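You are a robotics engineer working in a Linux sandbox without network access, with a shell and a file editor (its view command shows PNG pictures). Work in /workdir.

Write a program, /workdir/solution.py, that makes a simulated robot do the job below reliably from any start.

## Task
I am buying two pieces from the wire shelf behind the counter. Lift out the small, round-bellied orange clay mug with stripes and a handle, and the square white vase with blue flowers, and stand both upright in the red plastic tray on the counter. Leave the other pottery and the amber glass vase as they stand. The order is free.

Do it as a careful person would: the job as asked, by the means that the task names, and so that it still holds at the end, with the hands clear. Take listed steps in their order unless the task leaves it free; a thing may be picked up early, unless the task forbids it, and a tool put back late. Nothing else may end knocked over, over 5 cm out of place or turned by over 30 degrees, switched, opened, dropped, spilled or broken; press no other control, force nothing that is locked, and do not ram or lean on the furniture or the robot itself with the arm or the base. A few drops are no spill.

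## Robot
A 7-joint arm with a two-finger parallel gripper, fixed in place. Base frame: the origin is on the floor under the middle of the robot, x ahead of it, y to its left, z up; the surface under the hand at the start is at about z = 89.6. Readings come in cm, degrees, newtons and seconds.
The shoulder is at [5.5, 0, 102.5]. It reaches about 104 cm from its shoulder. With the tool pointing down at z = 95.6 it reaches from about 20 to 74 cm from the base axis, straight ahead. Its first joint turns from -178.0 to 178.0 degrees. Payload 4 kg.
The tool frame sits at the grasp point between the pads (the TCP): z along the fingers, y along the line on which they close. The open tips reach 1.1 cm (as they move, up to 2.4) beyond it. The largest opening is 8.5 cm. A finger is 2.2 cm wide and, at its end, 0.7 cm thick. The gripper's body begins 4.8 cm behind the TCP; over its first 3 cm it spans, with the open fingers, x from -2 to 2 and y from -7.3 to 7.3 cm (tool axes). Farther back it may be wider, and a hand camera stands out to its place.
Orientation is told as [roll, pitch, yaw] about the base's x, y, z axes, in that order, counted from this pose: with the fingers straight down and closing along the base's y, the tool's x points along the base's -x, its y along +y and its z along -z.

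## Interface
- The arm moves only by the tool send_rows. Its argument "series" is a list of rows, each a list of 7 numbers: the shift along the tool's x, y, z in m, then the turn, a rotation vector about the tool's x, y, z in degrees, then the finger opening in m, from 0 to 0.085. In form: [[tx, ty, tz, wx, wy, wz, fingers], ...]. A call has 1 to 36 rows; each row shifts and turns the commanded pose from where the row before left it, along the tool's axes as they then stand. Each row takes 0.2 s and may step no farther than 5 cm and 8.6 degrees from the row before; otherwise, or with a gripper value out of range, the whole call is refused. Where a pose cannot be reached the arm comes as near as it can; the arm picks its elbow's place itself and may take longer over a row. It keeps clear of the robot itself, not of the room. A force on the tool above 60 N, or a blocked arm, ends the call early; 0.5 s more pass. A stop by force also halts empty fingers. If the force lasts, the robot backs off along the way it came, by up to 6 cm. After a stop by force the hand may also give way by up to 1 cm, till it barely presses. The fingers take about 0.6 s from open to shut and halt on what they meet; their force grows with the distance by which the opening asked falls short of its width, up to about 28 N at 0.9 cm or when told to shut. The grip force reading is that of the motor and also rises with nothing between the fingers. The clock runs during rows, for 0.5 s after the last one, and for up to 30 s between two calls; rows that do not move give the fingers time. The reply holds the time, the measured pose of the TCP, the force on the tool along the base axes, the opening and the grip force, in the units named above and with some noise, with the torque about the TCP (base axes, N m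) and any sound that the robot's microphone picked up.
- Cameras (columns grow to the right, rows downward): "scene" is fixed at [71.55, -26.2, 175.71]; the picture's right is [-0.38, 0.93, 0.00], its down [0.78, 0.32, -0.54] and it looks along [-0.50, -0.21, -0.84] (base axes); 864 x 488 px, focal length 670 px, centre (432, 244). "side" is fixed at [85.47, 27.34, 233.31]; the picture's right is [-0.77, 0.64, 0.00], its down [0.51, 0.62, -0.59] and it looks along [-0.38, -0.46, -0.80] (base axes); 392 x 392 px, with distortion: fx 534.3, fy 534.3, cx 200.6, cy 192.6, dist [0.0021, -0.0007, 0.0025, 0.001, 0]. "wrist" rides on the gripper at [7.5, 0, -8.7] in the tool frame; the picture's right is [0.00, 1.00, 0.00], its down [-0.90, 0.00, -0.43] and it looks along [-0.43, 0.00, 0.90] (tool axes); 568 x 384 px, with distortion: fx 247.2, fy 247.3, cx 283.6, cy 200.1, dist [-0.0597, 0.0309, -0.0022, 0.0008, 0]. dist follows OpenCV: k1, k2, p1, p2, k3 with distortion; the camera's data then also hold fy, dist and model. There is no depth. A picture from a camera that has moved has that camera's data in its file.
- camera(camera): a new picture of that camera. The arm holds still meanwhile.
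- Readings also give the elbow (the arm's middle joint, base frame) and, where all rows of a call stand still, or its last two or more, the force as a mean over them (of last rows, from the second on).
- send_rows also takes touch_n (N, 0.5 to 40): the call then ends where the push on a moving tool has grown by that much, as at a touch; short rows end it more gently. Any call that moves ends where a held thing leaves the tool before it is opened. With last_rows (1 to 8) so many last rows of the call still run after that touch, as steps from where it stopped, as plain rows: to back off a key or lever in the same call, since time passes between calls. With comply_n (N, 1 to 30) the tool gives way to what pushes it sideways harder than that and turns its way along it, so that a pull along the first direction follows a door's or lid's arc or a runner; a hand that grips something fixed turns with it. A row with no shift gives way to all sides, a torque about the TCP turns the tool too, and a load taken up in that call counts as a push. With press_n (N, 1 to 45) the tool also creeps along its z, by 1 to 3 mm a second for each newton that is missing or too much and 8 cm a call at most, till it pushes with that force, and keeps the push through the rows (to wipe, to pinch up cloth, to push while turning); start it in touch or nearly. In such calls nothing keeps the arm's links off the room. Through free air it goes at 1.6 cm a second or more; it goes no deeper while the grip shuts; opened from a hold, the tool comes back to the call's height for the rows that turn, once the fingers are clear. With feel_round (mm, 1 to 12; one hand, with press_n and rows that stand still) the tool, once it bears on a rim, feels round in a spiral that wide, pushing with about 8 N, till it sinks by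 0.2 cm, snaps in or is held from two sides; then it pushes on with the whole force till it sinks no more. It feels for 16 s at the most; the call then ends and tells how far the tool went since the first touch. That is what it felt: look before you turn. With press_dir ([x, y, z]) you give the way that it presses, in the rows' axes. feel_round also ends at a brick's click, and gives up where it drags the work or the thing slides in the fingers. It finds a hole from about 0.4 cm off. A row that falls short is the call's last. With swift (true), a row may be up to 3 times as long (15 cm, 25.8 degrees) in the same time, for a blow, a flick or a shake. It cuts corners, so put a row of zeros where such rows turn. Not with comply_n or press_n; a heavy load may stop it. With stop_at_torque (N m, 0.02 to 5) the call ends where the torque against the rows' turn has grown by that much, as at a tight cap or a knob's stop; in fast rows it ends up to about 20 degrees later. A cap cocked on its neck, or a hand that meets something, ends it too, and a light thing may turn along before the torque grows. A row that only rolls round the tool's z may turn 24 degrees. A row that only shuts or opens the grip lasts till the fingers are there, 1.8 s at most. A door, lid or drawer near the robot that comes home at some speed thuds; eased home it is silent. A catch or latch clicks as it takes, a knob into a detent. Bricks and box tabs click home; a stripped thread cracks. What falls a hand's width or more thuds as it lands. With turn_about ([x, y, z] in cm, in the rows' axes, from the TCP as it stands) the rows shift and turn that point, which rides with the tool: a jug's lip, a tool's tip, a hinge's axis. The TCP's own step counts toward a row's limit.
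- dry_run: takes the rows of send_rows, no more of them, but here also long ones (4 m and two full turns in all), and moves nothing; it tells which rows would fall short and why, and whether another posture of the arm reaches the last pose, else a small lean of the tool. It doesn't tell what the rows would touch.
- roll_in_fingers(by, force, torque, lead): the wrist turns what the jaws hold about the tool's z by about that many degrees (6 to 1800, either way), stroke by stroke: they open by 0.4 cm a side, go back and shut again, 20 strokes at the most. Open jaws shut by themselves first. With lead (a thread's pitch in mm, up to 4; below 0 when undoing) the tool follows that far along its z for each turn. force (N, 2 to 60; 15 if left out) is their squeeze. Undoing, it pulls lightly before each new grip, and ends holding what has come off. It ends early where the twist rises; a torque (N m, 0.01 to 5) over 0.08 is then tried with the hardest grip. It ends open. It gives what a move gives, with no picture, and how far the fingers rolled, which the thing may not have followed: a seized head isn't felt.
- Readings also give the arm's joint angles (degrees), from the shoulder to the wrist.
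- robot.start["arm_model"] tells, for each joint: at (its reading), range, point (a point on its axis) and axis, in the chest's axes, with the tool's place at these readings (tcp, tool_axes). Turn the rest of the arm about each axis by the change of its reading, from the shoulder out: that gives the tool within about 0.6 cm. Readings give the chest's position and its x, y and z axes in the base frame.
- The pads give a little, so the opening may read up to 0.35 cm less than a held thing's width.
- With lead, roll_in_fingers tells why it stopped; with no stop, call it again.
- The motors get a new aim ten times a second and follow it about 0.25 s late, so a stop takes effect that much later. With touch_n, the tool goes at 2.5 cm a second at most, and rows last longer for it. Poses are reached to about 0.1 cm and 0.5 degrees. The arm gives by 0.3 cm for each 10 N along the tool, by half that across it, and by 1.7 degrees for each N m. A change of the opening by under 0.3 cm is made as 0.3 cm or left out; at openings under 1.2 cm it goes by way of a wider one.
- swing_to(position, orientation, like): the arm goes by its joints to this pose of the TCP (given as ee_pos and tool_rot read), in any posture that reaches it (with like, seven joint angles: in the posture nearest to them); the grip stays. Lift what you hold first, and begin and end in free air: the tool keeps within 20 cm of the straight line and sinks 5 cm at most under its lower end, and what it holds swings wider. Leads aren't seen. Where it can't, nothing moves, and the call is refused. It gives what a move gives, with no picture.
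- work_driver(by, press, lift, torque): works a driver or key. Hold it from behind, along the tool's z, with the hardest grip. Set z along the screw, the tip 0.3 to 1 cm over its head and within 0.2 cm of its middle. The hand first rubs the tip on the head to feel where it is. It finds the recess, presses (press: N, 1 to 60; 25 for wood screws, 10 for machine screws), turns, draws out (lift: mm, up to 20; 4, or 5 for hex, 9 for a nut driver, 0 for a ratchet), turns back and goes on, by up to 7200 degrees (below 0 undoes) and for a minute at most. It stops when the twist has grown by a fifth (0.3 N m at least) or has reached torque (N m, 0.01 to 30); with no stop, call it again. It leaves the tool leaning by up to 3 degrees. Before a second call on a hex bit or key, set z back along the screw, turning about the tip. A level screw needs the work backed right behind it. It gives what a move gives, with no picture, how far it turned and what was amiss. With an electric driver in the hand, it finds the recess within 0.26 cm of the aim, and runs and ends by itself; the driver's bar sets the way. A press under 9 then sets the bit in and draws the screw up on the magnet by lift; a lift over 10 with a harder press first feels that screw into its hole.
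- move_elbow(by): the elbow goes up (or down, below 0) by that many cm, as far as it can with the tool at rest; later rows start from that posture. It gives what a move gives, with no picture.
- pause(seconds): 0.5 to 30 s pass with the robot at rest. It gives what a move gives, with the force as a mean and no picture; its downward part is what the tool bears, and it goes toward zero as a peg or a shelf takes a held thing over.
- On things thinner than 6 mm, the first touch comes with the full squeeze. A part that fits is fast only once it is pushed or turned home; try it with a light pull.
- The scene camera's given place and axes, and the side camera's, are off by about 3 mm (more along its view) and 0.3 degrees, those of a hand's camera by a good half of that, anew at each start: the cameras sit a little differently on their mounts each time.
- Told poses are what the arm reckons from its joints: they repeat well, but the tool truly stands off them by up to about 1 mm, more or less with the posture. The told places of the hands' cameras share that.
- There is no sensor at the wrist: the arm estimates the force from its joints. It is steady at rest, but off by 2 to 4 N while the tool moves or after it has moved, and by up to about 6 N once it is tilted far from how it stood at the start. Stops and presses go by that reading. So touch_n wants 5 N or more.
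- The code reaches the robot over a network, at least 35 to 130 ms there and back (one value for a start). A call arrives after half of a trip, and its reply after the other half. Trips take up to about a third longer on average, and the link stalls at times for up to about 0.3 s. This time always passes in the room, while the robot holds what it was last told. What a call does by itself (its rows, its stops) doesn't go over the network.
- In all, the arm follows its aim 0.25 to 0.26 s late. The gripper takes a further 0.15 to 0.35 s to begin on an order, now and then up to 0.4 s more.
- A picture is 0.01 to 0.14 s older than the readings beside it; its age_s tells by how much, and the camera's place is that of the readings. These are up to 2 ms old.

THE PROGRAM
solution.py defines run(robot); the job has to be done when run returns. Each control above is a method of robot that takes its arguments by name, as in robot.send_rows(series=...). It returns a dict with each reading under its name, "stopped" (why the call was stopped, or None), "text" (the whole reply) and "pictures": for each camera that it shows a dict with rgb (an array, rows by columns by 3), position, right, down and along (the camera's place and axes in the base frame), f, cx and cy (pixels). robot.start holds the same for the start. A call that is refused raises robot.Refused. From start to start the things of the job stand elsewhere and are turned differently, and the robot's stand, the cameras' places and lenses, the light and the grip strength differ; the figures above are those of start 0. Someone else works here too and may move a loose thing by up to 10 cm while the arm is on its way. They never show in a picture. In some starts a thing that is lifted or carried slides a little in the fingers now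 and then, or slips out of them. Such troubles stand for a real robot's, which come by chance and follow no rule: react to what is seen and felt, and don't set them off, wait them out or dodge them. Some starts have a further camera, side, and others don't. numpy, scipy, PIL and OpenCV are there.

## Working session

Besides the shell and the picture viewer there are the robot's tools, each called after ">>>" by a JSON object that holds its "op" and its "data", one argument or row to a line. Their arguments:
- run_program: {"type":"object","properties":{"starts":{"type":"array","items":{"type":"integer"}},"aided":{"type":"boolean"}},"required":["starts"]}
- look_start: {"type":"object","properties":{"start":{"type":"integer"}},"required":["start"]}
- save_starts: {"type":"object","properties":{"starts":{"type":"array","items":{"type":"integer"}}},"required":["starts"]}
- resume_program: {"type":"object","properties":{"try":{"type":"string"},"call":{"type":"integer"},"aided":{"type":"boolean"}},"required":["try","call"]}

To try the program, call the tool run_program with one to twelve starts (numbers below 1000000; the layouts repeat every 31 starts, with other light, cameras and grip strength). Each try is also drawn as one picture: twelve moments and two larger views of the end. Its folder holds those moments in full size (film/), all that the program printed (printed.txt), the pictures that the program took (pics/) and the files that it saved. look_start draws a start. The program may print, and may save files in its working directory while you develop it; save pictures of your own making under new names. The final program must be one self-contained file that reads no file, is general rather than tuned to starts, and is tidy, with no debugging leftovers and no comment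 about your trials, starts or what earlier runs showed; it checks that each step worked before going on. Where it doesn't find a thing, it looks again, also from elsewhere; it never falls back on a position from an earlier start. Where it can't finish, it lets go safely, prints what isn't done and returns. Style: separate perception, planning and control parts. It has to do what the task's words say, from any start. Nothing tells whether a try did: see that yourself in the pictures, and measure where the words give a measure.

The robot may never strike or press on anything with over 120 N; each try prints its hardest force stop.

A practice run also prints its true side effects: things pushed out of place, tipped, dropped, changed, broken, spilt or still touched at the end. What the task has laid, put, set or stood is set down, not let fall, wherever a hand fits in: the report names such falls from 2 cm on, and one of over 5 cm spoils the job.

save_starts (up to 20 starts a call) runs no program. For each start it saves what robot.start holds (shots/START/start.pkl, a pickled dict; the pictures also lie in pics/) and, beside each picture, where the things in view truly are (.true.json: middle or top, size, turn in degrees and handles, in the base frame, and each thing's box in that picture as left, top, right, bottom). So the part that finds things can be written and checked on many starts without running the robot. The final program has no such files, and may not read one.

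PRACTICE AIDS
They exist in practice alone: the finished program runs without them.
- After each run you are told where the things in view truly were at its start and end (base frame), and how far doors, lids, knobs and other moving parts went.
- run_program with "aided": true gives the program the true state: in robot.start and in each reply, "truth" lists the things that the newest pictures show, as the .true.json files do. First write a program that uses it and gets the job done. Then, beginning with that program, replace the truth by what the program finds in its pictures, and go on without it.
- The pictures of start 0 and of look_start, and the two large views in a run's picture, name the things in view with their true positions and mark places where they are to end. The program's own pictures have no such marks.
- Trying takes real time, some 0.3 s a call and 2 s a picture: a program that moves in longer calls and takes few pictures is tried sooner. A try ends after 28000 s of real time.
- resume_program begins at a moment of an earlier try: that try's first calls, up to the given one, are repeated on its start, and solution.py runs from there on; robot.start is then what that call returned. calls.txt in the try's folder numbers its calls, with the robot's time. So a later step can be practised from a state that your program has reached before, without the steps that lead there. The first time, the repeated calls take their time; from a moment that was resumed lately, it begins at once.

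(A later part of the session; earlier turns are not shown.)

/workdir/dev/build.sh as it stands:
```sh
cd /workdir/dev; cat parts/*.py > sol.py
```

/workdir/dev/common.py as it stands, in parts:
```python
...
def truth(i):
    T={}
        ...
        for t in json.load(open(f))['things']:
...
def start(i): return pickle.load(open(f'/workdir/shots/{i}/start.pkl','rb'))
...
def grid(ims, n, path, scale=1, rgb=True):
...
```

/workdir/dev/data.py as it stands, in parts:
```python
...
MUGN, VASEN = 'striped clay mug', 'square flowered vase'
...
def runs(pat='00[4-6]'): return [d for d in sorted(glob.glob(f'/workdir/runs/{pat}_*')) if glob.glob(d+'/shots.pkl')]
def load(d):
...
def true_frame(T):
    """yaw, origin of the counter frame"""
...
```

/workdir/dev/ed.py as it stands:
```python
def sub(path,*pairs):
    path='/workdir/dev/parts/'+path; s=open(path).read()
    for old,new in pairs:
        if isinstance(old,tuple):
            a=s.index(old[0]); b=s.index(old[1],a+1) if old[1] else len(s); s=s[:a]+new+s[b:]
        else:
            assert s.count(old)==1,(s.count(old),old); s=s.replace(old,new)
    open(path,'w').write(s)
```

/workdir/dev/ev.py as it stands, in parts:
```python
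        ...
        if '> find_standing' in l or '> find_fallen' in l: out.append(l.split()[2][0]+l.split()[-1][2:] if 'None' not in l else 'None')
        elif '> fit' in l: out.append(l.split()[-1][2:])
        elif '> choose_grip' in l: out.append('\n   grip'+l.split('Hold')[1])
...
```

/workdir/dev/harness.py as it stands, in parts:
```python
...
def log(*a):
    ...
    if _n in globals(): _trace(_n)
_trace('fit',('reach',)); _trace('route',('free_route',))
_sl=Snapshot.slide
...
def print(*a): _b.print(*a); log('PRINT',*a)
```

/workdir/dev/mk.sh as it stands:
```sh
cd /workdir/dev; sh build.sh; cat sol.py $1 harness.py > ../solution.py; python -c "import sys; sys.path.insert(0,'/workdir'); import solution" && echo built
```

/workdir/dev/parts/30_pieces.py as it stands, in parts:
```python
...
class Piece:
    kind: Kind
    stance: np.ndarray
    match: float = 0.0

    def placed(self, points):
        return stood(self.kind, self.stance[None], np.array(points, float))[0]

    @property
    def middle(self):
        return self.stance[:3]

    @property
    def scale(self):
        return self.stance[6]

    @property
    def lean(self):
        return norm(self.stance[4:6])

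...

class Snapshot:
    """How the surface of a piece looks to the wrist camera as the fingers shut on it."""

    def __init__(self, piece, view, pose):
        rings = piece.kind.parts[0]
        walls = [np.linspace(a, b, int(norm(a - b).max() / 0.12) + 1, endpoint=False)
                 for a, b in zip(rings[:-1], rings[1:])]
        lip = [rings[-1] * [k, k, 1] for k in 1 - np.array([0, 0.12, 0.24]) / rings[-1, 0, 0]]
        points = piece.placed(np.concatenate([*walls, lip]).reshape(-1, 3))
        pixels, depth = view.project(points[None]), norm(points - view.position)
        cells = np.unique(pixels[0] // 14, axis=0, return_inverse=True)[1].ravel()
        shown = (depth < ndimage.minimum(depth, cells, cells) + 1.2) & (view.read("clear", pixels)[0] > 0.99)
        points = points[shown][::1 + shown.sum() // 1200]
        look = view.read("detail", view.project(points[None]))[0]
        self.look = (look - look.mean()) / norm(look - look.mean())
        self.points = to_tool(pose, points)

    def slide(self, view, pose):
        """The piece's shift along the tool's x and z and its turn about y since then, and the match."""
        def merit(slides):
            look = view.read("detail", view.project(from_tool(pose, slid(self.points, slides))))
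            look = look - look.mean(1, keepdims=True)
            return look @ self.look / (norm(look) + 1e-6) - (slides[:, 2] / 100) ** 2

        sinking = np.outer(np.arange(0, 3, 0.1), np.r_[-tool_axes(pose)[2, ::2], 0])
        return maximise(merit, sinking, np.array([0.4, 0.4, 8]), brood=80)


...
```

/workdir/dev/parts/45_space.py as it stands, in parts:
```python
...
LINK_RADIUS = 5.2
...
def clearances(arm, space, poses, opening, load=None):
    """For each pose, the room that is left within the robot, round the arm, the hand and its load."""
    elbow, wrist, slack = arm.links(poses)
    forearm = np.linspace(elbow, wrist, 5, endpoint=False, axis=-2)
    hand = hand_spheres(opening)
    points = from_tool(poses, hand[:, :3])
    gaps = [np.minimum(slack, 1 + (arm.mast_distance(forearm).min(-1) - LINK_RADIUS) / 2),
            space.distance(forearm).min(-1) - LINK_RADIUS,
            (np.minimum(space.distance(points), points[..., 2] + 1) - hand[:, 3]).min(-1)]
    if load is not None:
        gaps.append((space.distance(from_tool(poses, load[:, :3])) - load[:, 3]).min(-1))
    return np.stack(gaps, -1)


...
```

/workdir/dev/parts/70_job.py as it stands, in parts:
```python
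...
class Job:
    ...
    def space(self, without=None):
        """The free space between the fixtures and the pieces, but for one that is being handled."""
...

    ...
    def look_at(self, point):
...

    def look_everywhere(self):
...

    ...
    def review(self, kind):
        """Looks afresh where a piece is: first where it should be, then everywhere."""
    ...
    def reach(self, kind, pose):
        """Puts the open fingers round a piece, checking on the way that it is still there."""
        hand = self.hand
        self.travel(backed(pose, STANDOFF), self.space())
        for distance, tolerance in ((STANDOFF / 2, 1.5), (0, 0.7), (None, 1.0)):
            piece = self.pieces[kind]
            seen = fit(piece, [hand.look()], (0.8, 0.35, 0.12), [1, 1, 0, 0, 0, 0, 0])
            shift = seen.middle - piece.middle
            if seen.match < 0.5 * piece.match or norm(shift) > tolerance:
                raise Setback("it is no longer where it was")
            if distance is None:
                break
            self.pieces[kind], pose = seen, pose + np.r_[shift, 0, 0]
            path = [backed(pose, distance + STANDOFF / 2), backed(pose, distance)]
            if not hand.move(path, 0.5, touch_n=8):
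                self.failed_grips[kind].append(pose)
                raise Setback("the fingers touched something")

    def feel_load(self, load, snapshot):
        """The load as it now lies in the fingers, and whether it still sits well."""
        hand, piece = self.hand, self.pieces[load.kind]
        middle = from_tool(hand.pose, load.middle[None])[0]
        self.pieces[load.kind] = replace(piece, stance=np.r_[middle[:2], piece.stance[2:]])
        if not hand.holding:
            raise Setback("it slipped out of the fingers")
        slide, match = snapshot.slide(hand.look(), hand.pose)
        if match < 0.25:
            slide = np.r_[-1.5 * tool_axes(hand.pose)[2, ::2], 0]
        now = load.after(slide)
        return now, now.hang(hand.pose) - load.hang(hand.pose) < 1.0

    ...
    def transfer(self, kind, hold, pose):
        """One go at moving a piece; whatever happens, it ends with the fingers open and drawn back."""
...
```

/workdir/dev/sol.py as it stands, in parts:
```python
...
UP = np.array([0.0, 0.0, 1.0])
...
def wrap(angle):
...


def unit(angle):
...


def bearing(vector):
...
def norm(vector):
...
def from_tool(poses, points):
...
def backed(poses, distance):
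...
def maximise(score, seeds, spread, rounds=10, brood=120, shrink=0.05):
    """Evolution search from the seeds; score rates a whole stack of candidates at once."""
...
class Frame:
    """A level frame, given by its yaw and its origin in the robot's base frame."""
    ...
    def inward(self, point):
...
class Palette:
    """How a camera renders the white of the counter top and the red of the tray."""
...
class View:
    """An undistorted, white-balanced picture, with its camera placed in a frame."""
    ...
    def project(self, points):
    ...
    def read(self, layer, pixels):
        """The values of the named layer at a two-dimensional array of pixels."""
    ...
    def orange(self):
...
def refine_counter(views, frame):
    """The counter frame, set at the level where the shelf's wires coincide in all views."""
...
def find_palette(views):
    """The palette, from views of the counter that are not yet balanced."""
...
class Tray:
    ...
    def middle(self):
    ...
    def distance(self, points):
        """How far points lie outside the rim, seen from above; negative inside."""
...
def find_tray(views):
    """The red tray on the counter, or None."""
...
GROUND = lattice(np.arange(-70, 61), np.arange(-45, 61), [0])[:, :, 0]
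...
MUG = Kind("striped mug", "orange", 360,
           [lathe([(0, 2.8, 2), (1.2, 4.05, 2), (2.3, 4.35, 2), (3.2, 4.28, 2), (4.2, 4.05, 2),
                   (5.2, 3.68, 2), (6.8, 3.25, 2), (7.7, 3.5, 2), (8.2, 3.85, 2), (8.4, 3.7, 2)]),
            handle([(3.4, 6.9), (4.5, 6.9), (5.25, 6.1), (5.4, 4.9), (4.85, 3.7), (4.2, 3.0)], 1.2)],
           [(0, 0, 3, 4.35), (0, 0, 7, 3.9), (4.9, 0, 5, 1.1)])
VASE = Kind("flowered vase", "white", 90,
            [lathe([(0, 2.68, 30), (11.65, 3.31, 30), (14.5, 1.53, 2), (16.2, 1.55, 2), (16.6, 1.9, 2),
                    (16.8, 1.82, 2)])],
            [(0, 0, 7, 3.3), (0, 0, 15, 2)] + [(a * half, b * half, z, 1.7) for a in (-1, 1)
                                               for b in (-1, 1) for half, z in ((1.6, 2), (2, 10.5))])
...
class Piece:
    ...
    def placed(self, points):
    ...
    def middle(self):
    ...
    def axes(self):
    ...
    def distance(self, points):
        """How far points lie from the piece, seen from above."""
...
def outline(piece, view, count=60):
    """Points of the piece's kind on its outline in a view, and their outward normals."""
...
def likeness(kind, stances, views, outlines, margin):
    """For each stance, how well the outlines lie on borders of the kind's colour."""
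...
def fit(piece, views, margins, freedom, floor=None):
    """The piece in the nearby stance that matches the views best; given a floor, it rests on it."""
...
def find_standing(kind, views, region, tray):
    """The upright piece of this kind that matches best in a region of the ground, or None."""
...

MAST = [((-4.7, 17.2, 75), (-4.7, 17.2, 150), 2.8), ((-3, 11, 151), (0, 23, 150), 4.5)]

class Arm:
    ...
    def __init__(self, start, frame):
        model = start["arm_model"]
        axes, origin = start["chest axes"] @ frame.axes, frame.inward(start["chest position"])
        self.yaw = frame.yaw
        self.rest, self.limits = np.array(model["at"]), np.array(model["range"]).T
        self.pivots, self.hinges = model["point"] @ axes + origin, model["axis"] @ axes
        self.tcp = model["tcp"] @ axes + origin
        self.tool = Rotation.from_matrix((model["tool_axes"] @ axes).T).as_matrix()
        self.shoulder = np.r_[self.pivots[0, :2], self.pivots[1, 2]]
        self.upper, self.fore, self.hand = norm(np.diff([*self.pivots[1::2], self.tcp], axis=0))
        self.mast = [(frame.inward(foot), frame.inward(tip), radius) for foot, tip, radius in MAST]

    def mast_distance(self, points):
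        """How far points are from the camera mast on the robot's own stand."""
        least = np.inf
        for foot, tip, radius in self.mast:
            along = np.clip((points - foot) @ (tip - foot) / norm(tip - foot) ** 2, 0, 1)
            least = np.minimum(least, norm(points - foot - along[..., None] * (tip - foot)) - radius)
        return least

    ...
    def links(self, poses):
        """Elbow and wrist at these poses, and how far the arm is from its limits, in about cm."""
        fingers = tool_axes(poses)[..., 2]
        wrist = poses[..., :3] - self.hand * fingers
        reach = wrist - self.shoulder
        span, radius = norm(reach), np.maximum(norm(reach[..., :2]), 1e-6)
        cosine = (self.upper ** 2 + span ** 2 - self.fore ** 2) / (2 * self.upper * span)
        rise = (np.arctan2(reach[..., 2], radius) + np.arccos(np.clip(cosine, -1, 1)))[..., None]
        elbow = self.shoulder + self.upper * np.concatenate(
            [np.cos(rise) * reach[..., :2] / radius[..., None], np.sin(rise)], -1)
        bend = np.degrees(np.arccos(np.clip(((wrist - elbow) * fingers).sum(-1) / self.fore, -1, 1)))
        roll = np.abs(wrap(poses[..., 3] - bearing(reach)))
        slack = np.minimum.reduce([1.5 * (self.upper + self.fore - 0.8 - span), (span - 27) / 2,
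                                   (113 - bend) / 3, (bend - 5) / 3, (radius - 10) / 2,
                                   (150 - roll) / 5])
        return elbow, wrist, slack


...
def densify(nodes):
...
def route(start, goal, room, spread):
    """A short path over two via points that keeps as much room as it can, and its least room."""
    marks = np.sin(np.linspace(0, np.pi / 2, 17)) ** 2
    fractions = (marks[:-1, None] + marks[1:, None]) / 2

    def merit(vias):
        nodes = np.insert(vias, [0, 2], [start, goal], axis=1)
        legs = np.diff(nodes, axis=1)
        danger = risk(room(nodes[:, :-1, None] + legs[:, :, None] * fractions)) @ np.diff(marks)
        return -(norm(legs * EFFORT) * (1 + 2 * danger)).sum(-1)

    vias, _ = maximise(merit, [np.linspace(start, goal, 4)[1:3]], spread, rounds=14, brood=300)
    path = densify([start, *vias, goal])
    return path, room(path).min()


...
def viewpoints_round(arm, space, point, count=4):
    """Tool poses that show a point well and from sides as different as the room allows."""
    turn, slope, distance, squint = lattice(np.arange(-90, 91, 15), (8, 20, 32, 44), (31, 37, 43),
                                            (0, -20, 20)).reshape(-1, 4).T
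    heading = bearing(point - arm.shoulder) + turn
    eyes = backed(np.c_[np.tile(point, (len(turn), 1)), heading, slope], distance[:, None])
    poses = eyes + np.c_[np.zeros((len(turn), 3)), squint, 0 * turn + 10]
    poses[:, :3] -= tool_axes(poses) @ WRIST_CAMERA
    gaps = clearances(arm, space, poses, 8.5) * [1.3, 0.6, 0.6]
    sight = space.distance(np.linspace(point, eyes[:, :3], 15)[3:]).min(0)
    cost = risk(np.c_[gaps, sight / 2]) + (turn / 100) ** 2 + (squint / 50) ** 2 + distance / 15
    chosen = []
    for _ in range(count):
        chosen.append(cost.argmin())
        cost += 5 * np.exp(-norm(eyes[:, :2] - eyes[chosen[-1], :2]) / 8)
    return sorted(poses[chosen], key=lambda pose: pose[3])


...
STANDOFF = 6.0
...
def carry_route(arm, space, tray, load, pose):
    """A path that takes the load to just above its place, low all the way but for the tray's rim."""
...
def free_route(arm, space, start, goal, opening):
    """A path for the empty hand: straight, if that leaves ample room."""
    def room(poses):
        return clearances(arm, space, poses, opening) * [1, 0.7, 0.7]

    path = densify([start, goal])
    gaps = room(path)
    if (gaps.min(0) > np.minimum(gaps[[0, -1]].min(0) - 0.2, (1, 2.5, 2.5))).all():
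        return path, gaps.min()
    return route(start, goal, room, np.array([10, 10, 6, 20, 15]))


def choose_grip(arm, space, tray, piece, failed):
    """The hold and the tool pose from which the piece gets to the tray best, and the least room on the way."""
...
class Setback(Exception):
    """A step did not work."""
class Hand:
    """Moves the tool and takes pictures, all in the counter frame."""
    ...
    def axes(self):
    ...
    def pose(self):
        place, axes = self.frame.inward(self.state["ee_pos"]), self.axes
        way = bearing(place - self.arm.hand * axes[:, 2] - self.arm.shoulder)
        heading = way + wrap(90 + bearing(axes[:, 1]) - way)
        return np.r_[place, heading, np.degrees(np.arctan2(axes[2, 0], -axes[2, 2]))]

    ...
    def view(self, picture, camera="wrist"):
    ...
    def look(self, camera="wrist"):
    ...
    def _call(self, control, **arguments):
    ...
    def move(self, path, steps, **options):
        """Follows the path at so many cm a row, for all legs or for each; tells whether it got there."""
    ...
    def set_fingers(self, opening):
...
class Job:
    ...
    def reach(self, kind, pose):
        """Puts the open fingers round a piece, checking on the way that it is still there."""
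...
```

View /workdir/dev/v/a.png

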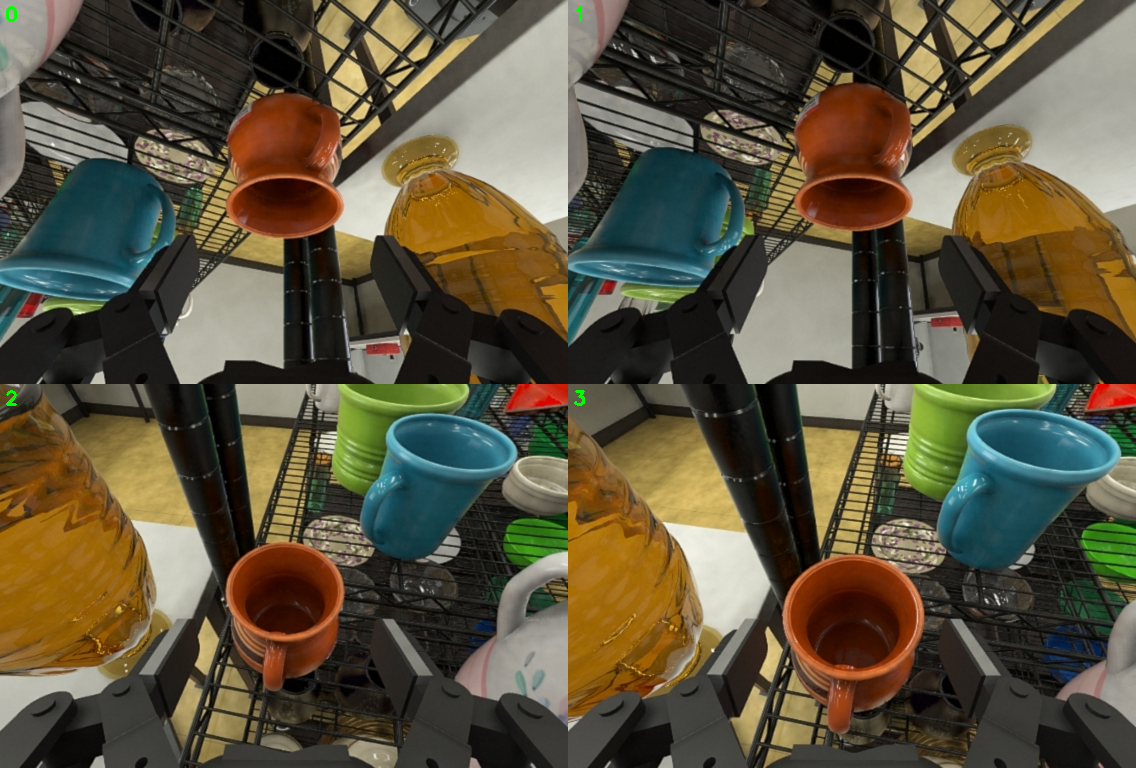

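```bash
cd /workdir/dev && cat >> data.py <<'E'
def setup2(d):
    """views of a run of the full program in the estimated counter frame"""
    import sol
    S,T=load(d); yaw,o,u=true_frame(T); f=sol.Frame(yaw+.7,o+[.4,.4,.8])
    W=[s for s in S if s[0]=='wrist']; sv=[s for s in W if 'survey/scan' in s[4]]
    tilt=lambda s: np.degrees(np.arccos(-s[1]['along'][2]))
    cnt=[s for s in sv if tilt(s)<15]; fr=[s for s in sv if f.inward(s[2]['ee_pos'])[1]<0]
    mk=lambda L,f,w=sol.Palette():[sol.View(s[1],f,w,s[2]['gripper_width'] if s[0]=='wrist' else None) for s in L]
    white=sol.find_palette(mk(cnt,f)); f=sol.refine_counter(mk(fr,f,white),f)
    V=mk(S,f,white)
    for v,s in zip(V,S): v.tag=s[4]; v.cam=s[0]; v.truth={t['name']:t for t in s[3] or []}; v.state=s[2]
    return V,T,f,sol.find_tray(mk(cnt,f,white))
E
cat > t_hue.py <<'E'
from data import *
from sol import *
V,T,f,tray=setup2('/workdir/runs/013_start14')
print(V[0].red_hue)
for i,(x,y) in ((26,(280,140)),(26,(235,190)),(31,(285,130)),(36,(285,165)),(36,(300,270))):
    h=cv2.cvtColor(V[i].rgb,cv2.COLOR_RGB2HSV)[y-3:y+3,x-3:x+3].reshape(-1,3); print(i,np.median(h,0).round(2),V[i].orange[y,x].round(2))
grid([V[i].orange*255 for i in (26,31,36,37)],2,'v/a.png',.6)
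E
python t_hue.py
```

```text
3.9715881
26 [17.95  0.81  0.66] 1.0
26 [22.89  0.64  0.89] 1.0
31 [17.95  0.83  0.57] 1.0
36 [18.24  0.93  0.59] 1.0
36 [19.91  0.88  0.42] 0.65
```

```bash
cd /workdir/dev && cat >> data.py <<'E'
def overlay(piece,v,zoom=2,size=110):
    import sol
    im=np.clip(v.rgb*200,0,255).astype(np.uint8); c=v.project(piece.middle[None])[0]
    M=np.float32([[zoom,0,zoom*(size-c[0])],[0,zoom,zoom*(size-c[1])]]); im=cv2.warpAffine(im,M,(int(2*size*zoom),)*2)
    p,n=sol.outline(piece,v)
    for a,b in zip(v.project(piece.placed(p)),v.project(piece.placed(p+.2*n))):
        cv2.line(im,tuple(int(k) for k in M@[*a,1]),tuple(int(k) for k in M@[*b,1]),(0,255,0),1)
    return im
E
cat > t_hue.py <<'E'
from data import *
from sol import *
V,T,f,tray=setup2('/workdir/runs/013_start14')
sv=[v for v in V if 'survey' in v.tag and v.cam=='wrist']
p=find_standing(MUG,sv,GROUND[...,0]>-99,tray); print(p.stance.round(2),p.match,f.inward(T[MUGN]['centre']),T[MUGN]['size'])
ims=[]
for i in (26,31,36):
    s=fit(p,[V[i]],(0.8,0.35,0.12),[1,1,0,0,0,0,0]); print(s.stance.round(2),s.match,[likeness(MUG,s.stance[None],[V[i]],[outline(s,V[i])],m).round(2) for m in (.2,.3,.4)]); ims.append(overlay(s,V[i]))
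    s=fit(p,[V[i]],(0.8,0.35,0.12),[1,1,1,5,0,0,0.]); print('  free',s.stance.round(2),s.match)
grid(ims,3,'v/a.png')
E
python t_hue.py
```

```text
[-31.49   9.26   4.27   0.17   0.     0.     1.02] 0.5326108932495117 [-31.03822045   9.16156651   3.95      ] [10.4, 8.7, 8.4]
[-31.19   9.7    4.27   0.17   0.     0.     1.02] 0.26906487345695496 [array([0.35], dtype=float32), array([0.45], dtype=float32), array([0.53], dtype=float32)]
  free [-31.55   9.27   3.84  -1.36   0.     0.     1.02] 0.4573042094707489
[-31.18   9.63   4.27   0.17   0.     0.     1.02] 0.20915065705776215 [array([0.29], dtype=float32), array([0.41], dtype=float32), array([0.51], dtype=float32)]
  free [-31.75   9.09   3.75  -1.11   0.     0.     1.02] 0.3946770429611206
[-31.53   9.21   4.27   0.17   0.     0.     1.02] 0.5387857556343079 [array([0.64], dtype=float32), array([0.66], dtype=float32), array([0.65], dtype=float32)]
  free [-31.56   9.19   4.19   1.41   0.     0.     1.02] 0.5654605031013489
```

View /workdir/dev/v/a.png

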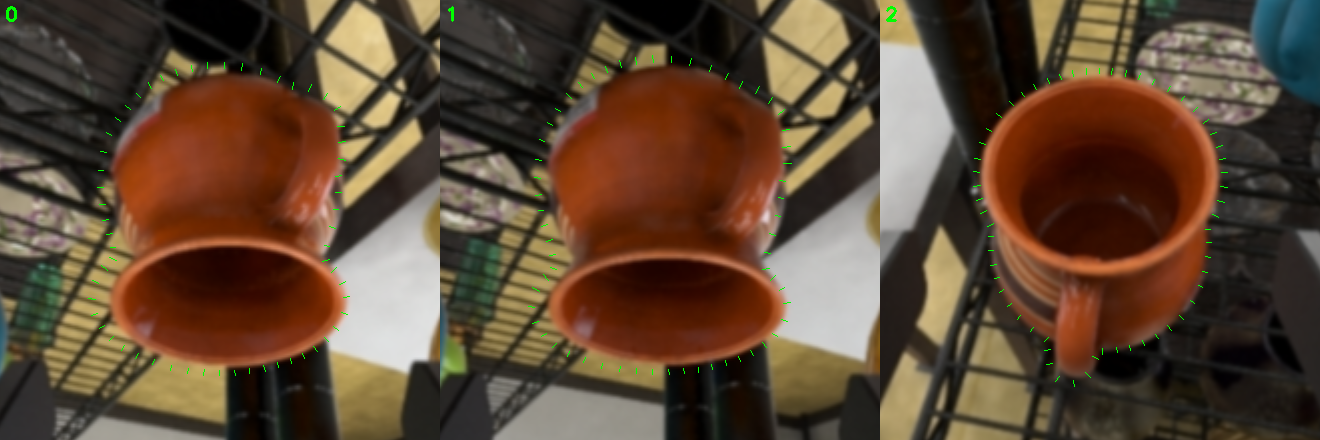

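```bash
cd /workdir/dev && cat > e1.py <<'E'
from ed import sub
sub('45_space.py',
('''    gaps = [np.minimum(slack, 1 + (arm.mast_distance(forearm).min(-1) - LINK_RADIUS) / 2),
''','''    mast = np.minimum(arm.mast_distance(forearm).min(-1) - LINK_RADIUS,
                      (arm.mast_distance(points) - hand[:, 3]).min(-1))
    gaps = [np.minimum(slack, 1 + np.maximum(mast, -4) / 2),
'''))
sub('70_job.py',
(('        for distance, tolerance in ((STANDOFF','            path = [backed(pose'),
'''        for distance in (STANDOFF / 2, 0, None):
            piece = self.pieces[kind]
            shift = sighted_shift(piece, hand.look())
            if shift is None:
                raise Setback("it is no longer where it was")
            if distance is None:
                break
            self.pieces[kind], pose = piece.shifted(shift), pose + np.r_[shift, 0, 0]
'''),
('''        self.pieces[load.kind] = replace(piece, stance=np.r_[middle[:2], piece.stance[2:]])''',
 '''        self.pieces[load.kind] = piece.shifted((middle - piece.middle) * [1, 1, 0])'''))
sub('30_pieces.py',
('''    @property
    def middle(self):
        return self.stance[:3]
''','''    def shifted(self, shift):
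        return replace(self, stance=self.stance + np.r_[shift, 0, 0, 0, 0])

    @property
    def middle(self):
        return self.stance[:3]
'''),
('''class Snapshot:''','''def sighted_shift(piece, view):
    """How far a piece is off its supposed place across the line of sight; None if it has gone."""
    seen = fit(piece, [view], (0.8, 0.35), [1, 1, 1, 0, 0, 0, 0])
    if seen.match < 0.55 * piece.match or norm(seen.middle - piece.middle) > 1.5:
        return None
    shift = fit(seen, [view], (0.15,), [1, 1, 1, 0, 0, 0, 0]).middle - piece.middle
    sight = piece.middle - view.position
    return shift - sight * (shift @ sight) / (sight @ sight)


class Snapshot:'''))
E
python e1.py && cat > exp.py <<'E'
def _grip(self,width):
    self.set_fingers(width-1.0)
    return self.holding and abs(self.width-width)<0.6
Hand.grip=_grip
E
sed -i "s/_trace('fit',('reach',))/_trace('fit',('sighted_shift',)); _trace('sighted_shift')/" harness.py && sh mk.sh exp.py
```

```text
built
```

>>> {"op": "run_program", "data": {
  "starts": [0,1,19,14],
  "aided": true
}}

```text
start 0: the program ran to its end; ended at 363 s after 187 calls; force stops 0; side effects: none; picture: runs/014_start0/film.png
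truly, at the start (base frame, cm): striped clay mug middle [51.0, -58.7, 93.8], turned -8.0 degrees; red tray top [23.4, -42.0, 90.0], turned 178.0 degrees; square flowered vase middle [29.3, -80.8, 97.8], turned -167.0 degrees; plastic serving tray middle [23.4, -42.0, 91.4], turned 178.0 degrees; sugar bowl lid middle [17.3, -71.9, 98.9], turned 177.0 degrees; sugar bowl middle [17.3, -71.9, 93.7], turned 177.0 degrees; stacked side plate middle [-24.8, -60.2, 91.8], turned 177.0 degrees; stacked side plate middle [-24.8, -60.2, 91.2], turned 177.0 degrees; stacked side plate middle [-24.8, -60.2, 90.5], turned 177.0 degrees
truly, at the end (base frame, cm): striped clay mug middle [15.8, -42.1, 94.2], turned -10.0 degrees; red tray top [23.4, -42.0, 90.0], turned 178.0 degrees; square flowered vase middle [32.3, -42.5, 98.2], turned -132.0 degrees; plastic serving tray middle [23.4, -42.0, 91.4], turned 178.0 degrees; stacked dinner plate middle [-2.4, -64.9, 148.7], turned 177.0 degrees; stacked dinner plate middle [-2.4, -64.9, 149.4], turned 177.0 degrees; stacked dinner plate middle [-2.4, -64.9, 150.0], turned 177.0 degrees; stacked dinner plate middle [-2.4, -64.9, 150.7], turned 177.0 degrees; sugar bowl lid middle [17.3, -71.9, 98.9], turned 177.0 degrees
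truly, parts that move: shopping basket left handle turns from 90 (shut) to -12 (open) degrees: 90 at the start, 90 to 90 on the way, 90 at the end
The striped mug: it is no longer where it was. Looking again.
The striped mug stands in the tray.
The flowered vase stands in the tray.

start 1: the program ran to its end; ended at 272 s after 175 calls; force stops 0; side effects: none; picture: runs/014_start1/film.png
truly, at the start (base frame, cm): striped clay mug middle [21.8, 56.5, 94.4], turned 127.0 degrees; red tray top [21.0, 17.7, 90.6], turned 162.0 degrees; square flowered vase middle [45.3, 67.0, 98.6], turned -24.0 degrees; amber glass vase middle [8.5, 50.8, 99.0], turned -40.0 degrees; plastic serving tray middle [21.0, 17.7, 91.9], turned 162.0 degrees
truly, at the end (base frame, cm): striped clay mug middle [13.7, 19.6, 94.8], turned -177.0 degrees; red tray top [21.0, 17.7, 90.6], turned 162.0 degrees; square flowered vase middle [27.6, 15.8, 99.0], turned -13.0 degrees; plastic serving tray middle [21.0, 17.7, 91.9], turned 162.0 degrees; amber glass vase middle [8.5, 50.8, 99.0], turned -40.0 degrees; sugar bowl lid middle [49.7, 52.8, 99.6], turned -40.0 degrees; sugar bowl middle [49.7, 52.8, 94.4], turned -40.0 degrees
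The striped mug: it slipped out of the fingers. Looking again.
Leaving out a viewpoint: the arm was held up.
The striped mug stands in the tray.
The flowered vase stands in the tray.

start 19: the program ran to its end; ended at 294 s after 176 calls; force stops 0; side effects: none; picture: runs/014_start19/film.png
truly, at the start (base frame, cm): striped clay mug middle [62.2, 23.2, 94.0], turned -85.0 degrees; red tray top [44.7, -13.6, 90.2], turned -44.0 degrees; square flowered vase middle [91.3, -8.7, 98.5], turned -55.0 degrees; plastic serving tray middle [44.7, -13.6, 91.6], turned -44.0 degrees; amber glass vase middle [48.1, 28.0, 99.0], turned -84.0 degrees; sugar bowl lid middle [78.8, 0.5, 99.5], turned -84.0 degrees
truly, at the end (base frame, cm): striped clay mug middle [39.2, -9.1, 94.4], turned -85.0 degrees; red tray top [44.7, -13.6, 90.2], turned -44.0 degrees; square flowered vase middle [50.7, -19.0, 99.0], turned -42.0 degrees; amber glass vase middle [48.1, 28.0, 99.0], turned -84.0 degrees; plastic serving tray middle [44.7, -13.6, 91.6], turned -44.0 degrees; sugar bowl lid middle [78.8, 0.5, 99.5], turned -84.0 degrees; sugar bowl middle [78.8, 0.5, 94.1], turned -84.0 degrees
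The flowered vase: it slipped out of the fingers. Looking again.
The striped mug stands in the tray.
The flowered vase stands in the tray.

start 14: the program ran to its end; ended at 501 s after 315 calls; force stops 0; side effects: none; picture: runs/014_start14/film.png
truly, at the start (base frame, cm): striped clay mug middle [16.1, 60.9, 94.7], turned -38.0 degrees; red tray top [24.6, 26.5, 90.9], turned 33.0 degrees; square flowered vase middle [46.2, 65.2, 99.2], turned -24.0 degrees; amber glass vase middle [9.5, 48.9, 99.7], turned -40.0 degrees; plastic serving tray middle [24.6, 26.5, 92.2], turned 33.0 degrees
truly, at the end (base frame, cm): striped clay mug middle [19.3, 22.1, 95.1], turned -23.0 degrees; red tray top [24.6, 26.5, 90.9], turned 33.0 degrees; square flowered vase middle [30.6, 30.5, 99.6], turned -3.0 degrees; plastic serving tray middle [24.6, 26.5, 92.2], turned 33.0 degrees; amber glass vase middle [9.5, 48.9, 99.7], turned -40.0 degrees; sugar bowl lid middle [50.7, 50.9, 100.2], turned -40.0 degrees; sugar bowl middle [50.7, 50.9, 94.9], turned -40.0 degrees
The striped mug: it is no longer where it was. Looking again.
The striped mug: it is no longer where it was. Looking again.
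The striped mug: it is no longer where it was. Looking again.
The striped mug: it is no longer where it was. Looking again.
The striped mug: it is no longer where it was. Looking again.
The striped mug: it slipped out of the fingers. Looking again.
The striped mug: it slipped out of the fingers. Looking again.
Leaving out a viewpoint: the arm was held up.
The striped mug stands in the tray.
The flowered vase stands in the tray.
```

```bash
cd /workdir && for d in runs/014_start1 runs/014_start19 runs/014_start14; do echo $d; grep -B8 "slipped out" $d/log.txt | grep "carry/\|slide\|lower/" | sed 's/<genexpr>.//; s/ q \[[^]]*\]//; s/ F \[[^]]*\]//; s/the held thing left the tool; the commanded pose is/LEFT/' | cut -c1-260; done; grep "sighted\|> fit\|choose_grip\|find_standing  mug" runs/014_start14/log.txt | head -22 | cut -c1-100; grep -h -A1 REFUSED runs/014*/log.txt | cut -c1-150
```

```text
runs/014_start1
71 carry/move/_call t 119.2 [-22.0,8.5,10.1,190.0,20.1] w 7.52 30.3   mug[-22.8,8.6,6.5] y166 t0 vase[-11.2,31.7,8.3] y15 t0
  > slide [-0.02,0.04,-0.13] 0.91
73 carry/move/_call t 121.5 [-14.4,4.5,10.1,194.3,20.3] w 6.43 0.0 stopped in row 7: LEFT   mug[-15.1,6.1,4.2] y160 t0 vase[-11.2,31.7,8.3] y15 t0
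runs/014_start19
116 carry/move/_call t 196.2 [17.4,34.2,19.9,79.9,44.9] w 3.71 32.2   mug[12.4,-16.8,4.7] y0 t0 vase[17.5,35.1,11.2] y29 t0
  > slide [-0.01,0.03,0.24] 0.98
118 carry/move/_call t 198.0 [22.0,28.2,19.9,83.6,45.1] w 2.67 0.1 stopped in row 5: LEFT   mug[12.4,-16.8,4.7] y0 t0 vase[19.3,32.7,8.8] y29 t0
runs/014_start14
183 carry/move/_call t 325.4 [-23.6,12.1,10.0,150.1,0.0] w 7.55 43.1   mug[-22.7,11.9,6.5] y0 t0 vase[-9.8,31.7,8.6] y15 t0
  > slide [-0.0,0.08,0.38] 0.78
185 carry/move/_call t 327.1 [-14.2,11.4,9.9,149.2,0.5] w 6.77 0.2 stopped in row 6: LEFT   mug[-16.7,11.9,4.1] y4 t0 vase[-9.8,31.7,8.6] y15 t0
213 carry/move/_call t 367.6 [-17.4,11.8,10.2,155.0,20.2] w 7.55 43.3   mug[-16.7,11.9,6.4] y4 t0 vase[-9.8,31.7,8.6] y15 t0
  > slide [-0.08,0.26,-0.44] 0.83
215 carry/move/_call t 369.1 [-10.9,8.0,12.8,164.3,20.3] w 6.73 0.1 stopped in row 6: LEFT   mug[-12.7,9.9,4.3] y6 t9 vase[-9.8,31.7,8.6] y15 t0
  > find_standing  mug [-30.65,9.28,4.29,0.68,0.0,0.0,1.02] m0.54 (1.2s)
  > choose_grip Hold [-30.62,9.3,7.74,30.0,-30.0] 0.51 (5.5s)
  > fit  mug [-28.12,11.03,-1.3,0.68,0.0,0.0,1.02] m0.26 (0.0s)
  > sighted_shift NoneType (0.0s)
  > find_standing  mug [-23.44,11.95,4.33,-1.86,0.0,0.0,1.03] m0.66 (0.4s)
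  > choose_grip Hold [-23.44,11.95,7.65,145.0,0.0] 2.70 (1.2s)
  > fit  mug [-23.49,12.15,3.92,-1.86,0.0,0.0,1.03] m0.64 (0.0s)
  > fit  mug [-23.47,12.03,4.01,-1.86,0.0,0.0,1.03] m0.60 (0.0s)
  > sighted_shift [-0.12,0.14,-0.07] (0.1s)
  > fit  mug [-23.69,12.08,4.2,-1.86,0.0,0.0,1.03] m0.62 (0.0s)
  > fit  mug [-23.46,12.01,4.05,-1.86,0.0,0.0,1.03] m0.60 (0.0s)
  > sighted_shift [0.01,-0.02,0.01] (0.0s)
  > fit  mug [-22.38,11.24,3.42,-1.86,0.0,0.0,1.03] m0.54 (0.0s)
  > sighted_shift NoneType (0.0s)
  > find_standing  mug [-23.46,11.96,4.32,-0.59,0.0,0.0,1.03] m0.62 (0.5s)
  > choose_grip Hold [-23.46,11.96,7.64,150.0,0.0] 2.70 (1.3s)
  > fit  mug [-23.61,12.09,4.08,-0.59,0.0,0.0,1.03] m0.63 (0.0s)
  > fit  mug [-23.49,12.01,4.05,-0.59,0.0,0.0,1.03] m0.58 (0.0s)
  > sighted_shift [-0.11,0.1,-0.06] (0.0s)
  > fit  mug [-23.59,12.14,4.02,-0.59,0.0,0.0,1.03] m0.62 (0.0s)
  > fit  mug [-23.44,12.04,3.99,-0.59,0.0,0.0,1.03] m0.58 (0.0s)
  > sighted_shift [0.01,0.05,-0.01] (0.0s)
120 sweep/travel/swing/_call REFUSED it found no way there; nothing moved
121 swing/move/<genexpr>/_call t 210.9 [-17.9,-28.8,29.4,300.7,-31.4] F [0.0,-0.5,0.7] w 8.52 0.1 q [-6,-30,9,108,28,81,133]   mug[-12.9,-6.2,4.6] y17
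--
173 sweep/travel/swing/_call REFUSED it found no way there; nothing moved
174 swing/move/<genexpr>/_call t 310.7 [-30.0,-35.1,24.1,-14.7,-55.2] F [-1.2,-1.2,3.5] w 6.0 0.2 q [25,-44,20,135,50,42,134]   mug[-12.9,-6.2,4.6] y1
--
182 travel/swing/_call REFUSED it found no way there; nothing moved
183 swing/move/<genexpr>/_call t 343.6 [-9.8,-27.4,26.6,273.4,-20.4] F [0.7,0.0,1.2] w 6.0 0.0 q [-23,-27,12,107,22,88,126]   mug[-12.9,-6.2,4.6] y173
--
127 sweep/travel/swing/_call REFUSED it found no way there; nothing moved
128 swing/move/<genexpr>/_call t 199.6 [-1.4,-40.0,16.0,108.2,-31.3] F [-1.0,0.2,-1.5] w 8.48 0.0 q [63,-11,-6,121,-1,101,0]   mug[-5.5,-24.9,4.5] y-1
--
169 sweep/travel/swing/_call REFUSED it found no way there; nothing moved
170 swing/move/<genexpr>/_call t 258.4 [13.6,-37.3,19.6,85.6,54.1] F [-1.9,-0.8,-0.1] w 6.05 0.0 q [-31,-19,51,131,-29,94,128]   mug[-5.5,-24.9,4.5] y
--
312 sweep/travel/swing/_call REFUSED it found no way there; nothing moved
313 swing/move/<genexpr>/_call t 497.1 [-16.1,-19.3,27.9,105.8,41.2] F [0.6,-0.2,2.1] w 6.03 0.0 q [75,-29,-17,113,11,58,-29]   mug[-2.9,-18.7,4.5] y1
```

```bash
cd /workdir/dev && cat > e1.py <<'E'
from ed import sub
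sub('30_pieces.py',
(('def sighted_shift','class Snapshot:'),'''def sighted_shift(piece, view):
    """How far a piece is off its supposed place, across the line of sight, and its match there."""
    def merit(shifts):
        stances = piece.stance + np.pad(shifts, ((0, 0), (0, 4)))
        matches = [likeness(piece.kind, stances, [view], outlines, margin) for margin in (0.15, 0.45)]
        return np.mean(matches, axis=0) - (norm(shifts) / 3) ** 2

    outlines, sight = [outline(piece, view)], piece.middle - view.position
    shift, match = maximise(merit, [np.zeros(3)], 0.5)
    return shift - sight * (shift @ sight) / (sight @ sight), match


'''))
sub('70_job.py',('''            shift = sighted_shift(piece, hand.look())
            if shift is None:''','''            shift, match = sighted_shift(piece, hand.look())
            if match < 0.55 * piece.match:'''))
sub('40_arm.py',('''MAST = [((-4.7, 17.2, 75), (-4.7, 17.2, 150), 2.8), ((-3, 11, 151), (0, 23, 150), 4.5)]''',
'''STAND = [((5.5, 0, 75), (5.5, 0, 102), 6.0), ((-4.7, 17.2, 75), (-4.7, 17.2, 150), 2.8),
         ((-3, 11, 151), (0, 23, 150), 4.5)]'''),
('self.mast = [(frame.inward(foot), frame.inward(tip), radius) for foot, tip, radius in MAST]','self.stand = [(frame.inward(foot), frame.inward(tip), radius) for foot, tip, radius in STAND]'),
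('def mast_distance','def stand_distance'),("from the camera mast on the robot's own stand.","from the robot's own foot and camera mast."),('in self.mast:','in self.stand:'),
('''                                   (150 - roll) / 5])''','''                                   (reach[..., 1] - 2) / 2, (150 - roll) / 5])'''))
sub('45_space.py',('''    mast = np.minimum(arm.mast_distance(forearm).min(-1) - LINK_RADIUS,
                      (arm.mast_distance(points) - hand[:, 3]).min(-1))
    gaps = [np.minimum(slack, 1 + np.maximum(mast, -4) / 2),''','''    stand = np.minimum(arm.stand_distance(forearm).min(-1) - LINK_RADIUS + 2,
                       (arm.stand_distance(points) - hand[:, 3]).min(-1) - 3)
    gaps = [np.minimum(slack, np.maximum(stand / 2, -1)),'''),
('''        nodes = np.insert(vias, [0, 2], [start, goal], axis=1)''','''        nodes = np.insert(vias.clip(*bounds), [0, 2], [start, goal], axis=1)'''),
('''    fractions = (marks[:-1, None] + marks[1:, None]) / 2
''','''    fractions = (marks[:-1, None] + marks[1:, None]) / 2
    bounds = np.minimum(start, goal) - 2 * spread, np.maximum(start, goal) + 2 * spread
'''),('densify([start, *vias, goal])','densify([start, *vias.clip(*bounds), goal])'),
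('* [1.3, 0.6, 0.6]','* [1, 0.6, 0.6]'))
sub('50_plan.py',('np.array([10, 10, 6, 20, 15])','np.array([10, 10, 6, 20, 10])'))
sub('60_hand.py',('''        way = bearing(place - self.arm.hand * axes[:, 2] - self.arm.shoulder)
''','''        way = 90 + wrap(bearing(place - self.arm.hand * axes[:, 2] - self.arm.shoulder) - 90)
'''))
E
python e1.py && sh mk.sh && cat > t_ss.py <<'E'
from data import *
from sol import *
rng=np.random.default_rng(0); R=[];M=[]
for d in runs('01[34]'):
    V,T,f,tray=setup2(d); log=open(d+'/log.txt').read().split('\n')
    sv=[v for v in V if 'survey' in v.tag and v.cam=='wrist']
    P={n:find_standing(k,sv,GROUND[...,0]>-99,tray) for n,k in ((MUGN,MUG),(VASEN,VASE))}
    for v in V:
        if 'reach' not in v.tag: continue
        n=min([n for n in P if n in v.truth],key=lambda n:norm(np.array(v.truth[n]['centre'])-v.state['ee_pos'])); t=v.truth[n]
        p=P[n].shifted(f.inward(t['centre'])-f.inward(T[n]['centre'])); p.stance[3]+=t['yaw']-T[n]['yaw']
        s,m=sighted_shift(p,v); R.append((n==MUGN,norm(s),m/p.match))
        for k in range(4):
            r=rng.uniform(1,5); s,m=sighted_shift(p.shifted(np.r_[r*unit(rng.uniform(0,360)),0]),v); M.append((n==MUGN,r,m/p.match))
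R=np.array(R);M=np.array(M)
for k in (1,0):
    r=R[R[:,0]==k]; print(len(r),'shift',np.percentile(r[:,1],[50,90,100]).round(2),'ratio',np.sort(r[:,2])[:6].round(2))
    for a in (1,1.5,2,3,4): m=M[(M[:,0]==k)&(M[:,1]>a)&(M[:,1]<a+.7)]; print(' moved',a,np.percentile(m[:,2],[50,90,100]).round(2))
print(V[-1].truth.get(VASEN))
S,_=load('/workdir/runs/013_start14'); print([t for t in S[-1][3] if t['name']==VASEN])
E
python t_ss.py
```

```text
built
54 shift [0.24 0.3  0.36] ratio [0.83 0.83 0.83 0.83 0.83 0.85]
 moved 1 [0.7  0.89 1.05]
 moved 1.5 [0.39 0.6  0.66]
 moved 2 [0.15 0.25 0.28]
 moved 3 [0.11 0.19 0.21]
 moved 4 [0.08 0.1  0.17]
30 shift [0.18 0.2  0.26] ratio [0.89 0.9  0.9  0.92 0.94 0.94]
 moved 1 [0.67 0.9  1.03]
 moved 1.5 [0.4  0.56 0.65]
 moved 2 [0.24 0.4  0.45]
 moved 3 [0.29 0.36 0.38]
 moved 4 [0.13 0.34 0.41]
{'name': 'square flowered vase', 'centre': [50.7, -19.0, 99.0], 'size': [7.0, 7.0, 17.6], 'yaw': -42.0, 'tilt': 0, 'foot_top_z': [90.2, 107.7]}
[{'name': 'square flowered vase', 'centre': [32.7, 54.4, 93.8], 'size': [6.9, 6.9, 17.5], 'yaw': -22.0, 'tilt': 87, 'foot_top_z': [89.8, 97.7]}]
```

```bash
cd /workdir/dev && sed -i 's/match < 0.55 \* piece.match/match < 0.6 * piece.match/' parts/70_job.py && sed -i "s/_trace('fit',('sighted_shift',)); //" harness.py && sed -i "s/elif '> fit' in l: out.append(l.split()\[-1\]\[2:\])/elif '> sighted' in l: out.append(l.split()[-1][1:])/" ev.py && cat > exp_drop.py <<'E'
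_carry=Job.carry; _dropped=set()
def _drop(self,load,snapshot):
    if load.kind in _dropped: return _carry(self,load,snapshot)
    _dropped.add(load.kind); hand=self.hand
    rng=np.random.default_rng(int(hand.robot.start['pictures']['wrist']['rgb'].sum())+len(_dropped))
    path,gap=carry_route(hand.arm,self.space(without=load.kind),self.tray,load,hand.pose)
    mid=from_tool(path,load.middle[None])[:,0]; d=self.tray.distance(mid)
    if load.kind is MUG: w=3.*(np.abs(np.abs(mid[:,1]-1.75)-1.2)<.7)+(np.abs(d+.5)<2.5)
    else: w=2.*(np.abs(np.abs(mid[:,1]-1.75)-1.2)<.7)+(np.abs(d+.5)<3)
    i=rng.choice(len(w),p=w/w.sum())
    hand.move(path[:1],.6); hand.move(path[1:i+1],1.5); hand.set_fingers(8.5); hand._call(hand.robot.pause,seconds=1.5)
    self.feel_load(load,snapshot)
Job.carry=_drop
E
cat exp_drop.py > exp.py; cat >> exp.py <<'E'
def _work(self):
    for kind in (MUG,VASE):
        for _ in range(3):
            hold,pose,gap=choose_grip(self.hand.arm,self.space(without=kind),self.tray,self.pieces[kind],[])
            try: self.transfer(kind,hold,pose)
            except Setback as e: log(e)
            if kind in _dropped: break
            self.review(kind)
        self.hand.robot.tag='fallen %s %s'%(kind.name[-3:],self.pieces[kind].middle.round(1).tolist()); self.look_at(self.pieces[kind].middle*[1,1,0]+4*UP); self.hand.robot.tag=None
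    self.hand.robot.tag='everywhere'; self.look_everywhere()
Job.work=_work
E
sh mk.sh exp.py
```

```text
built
```

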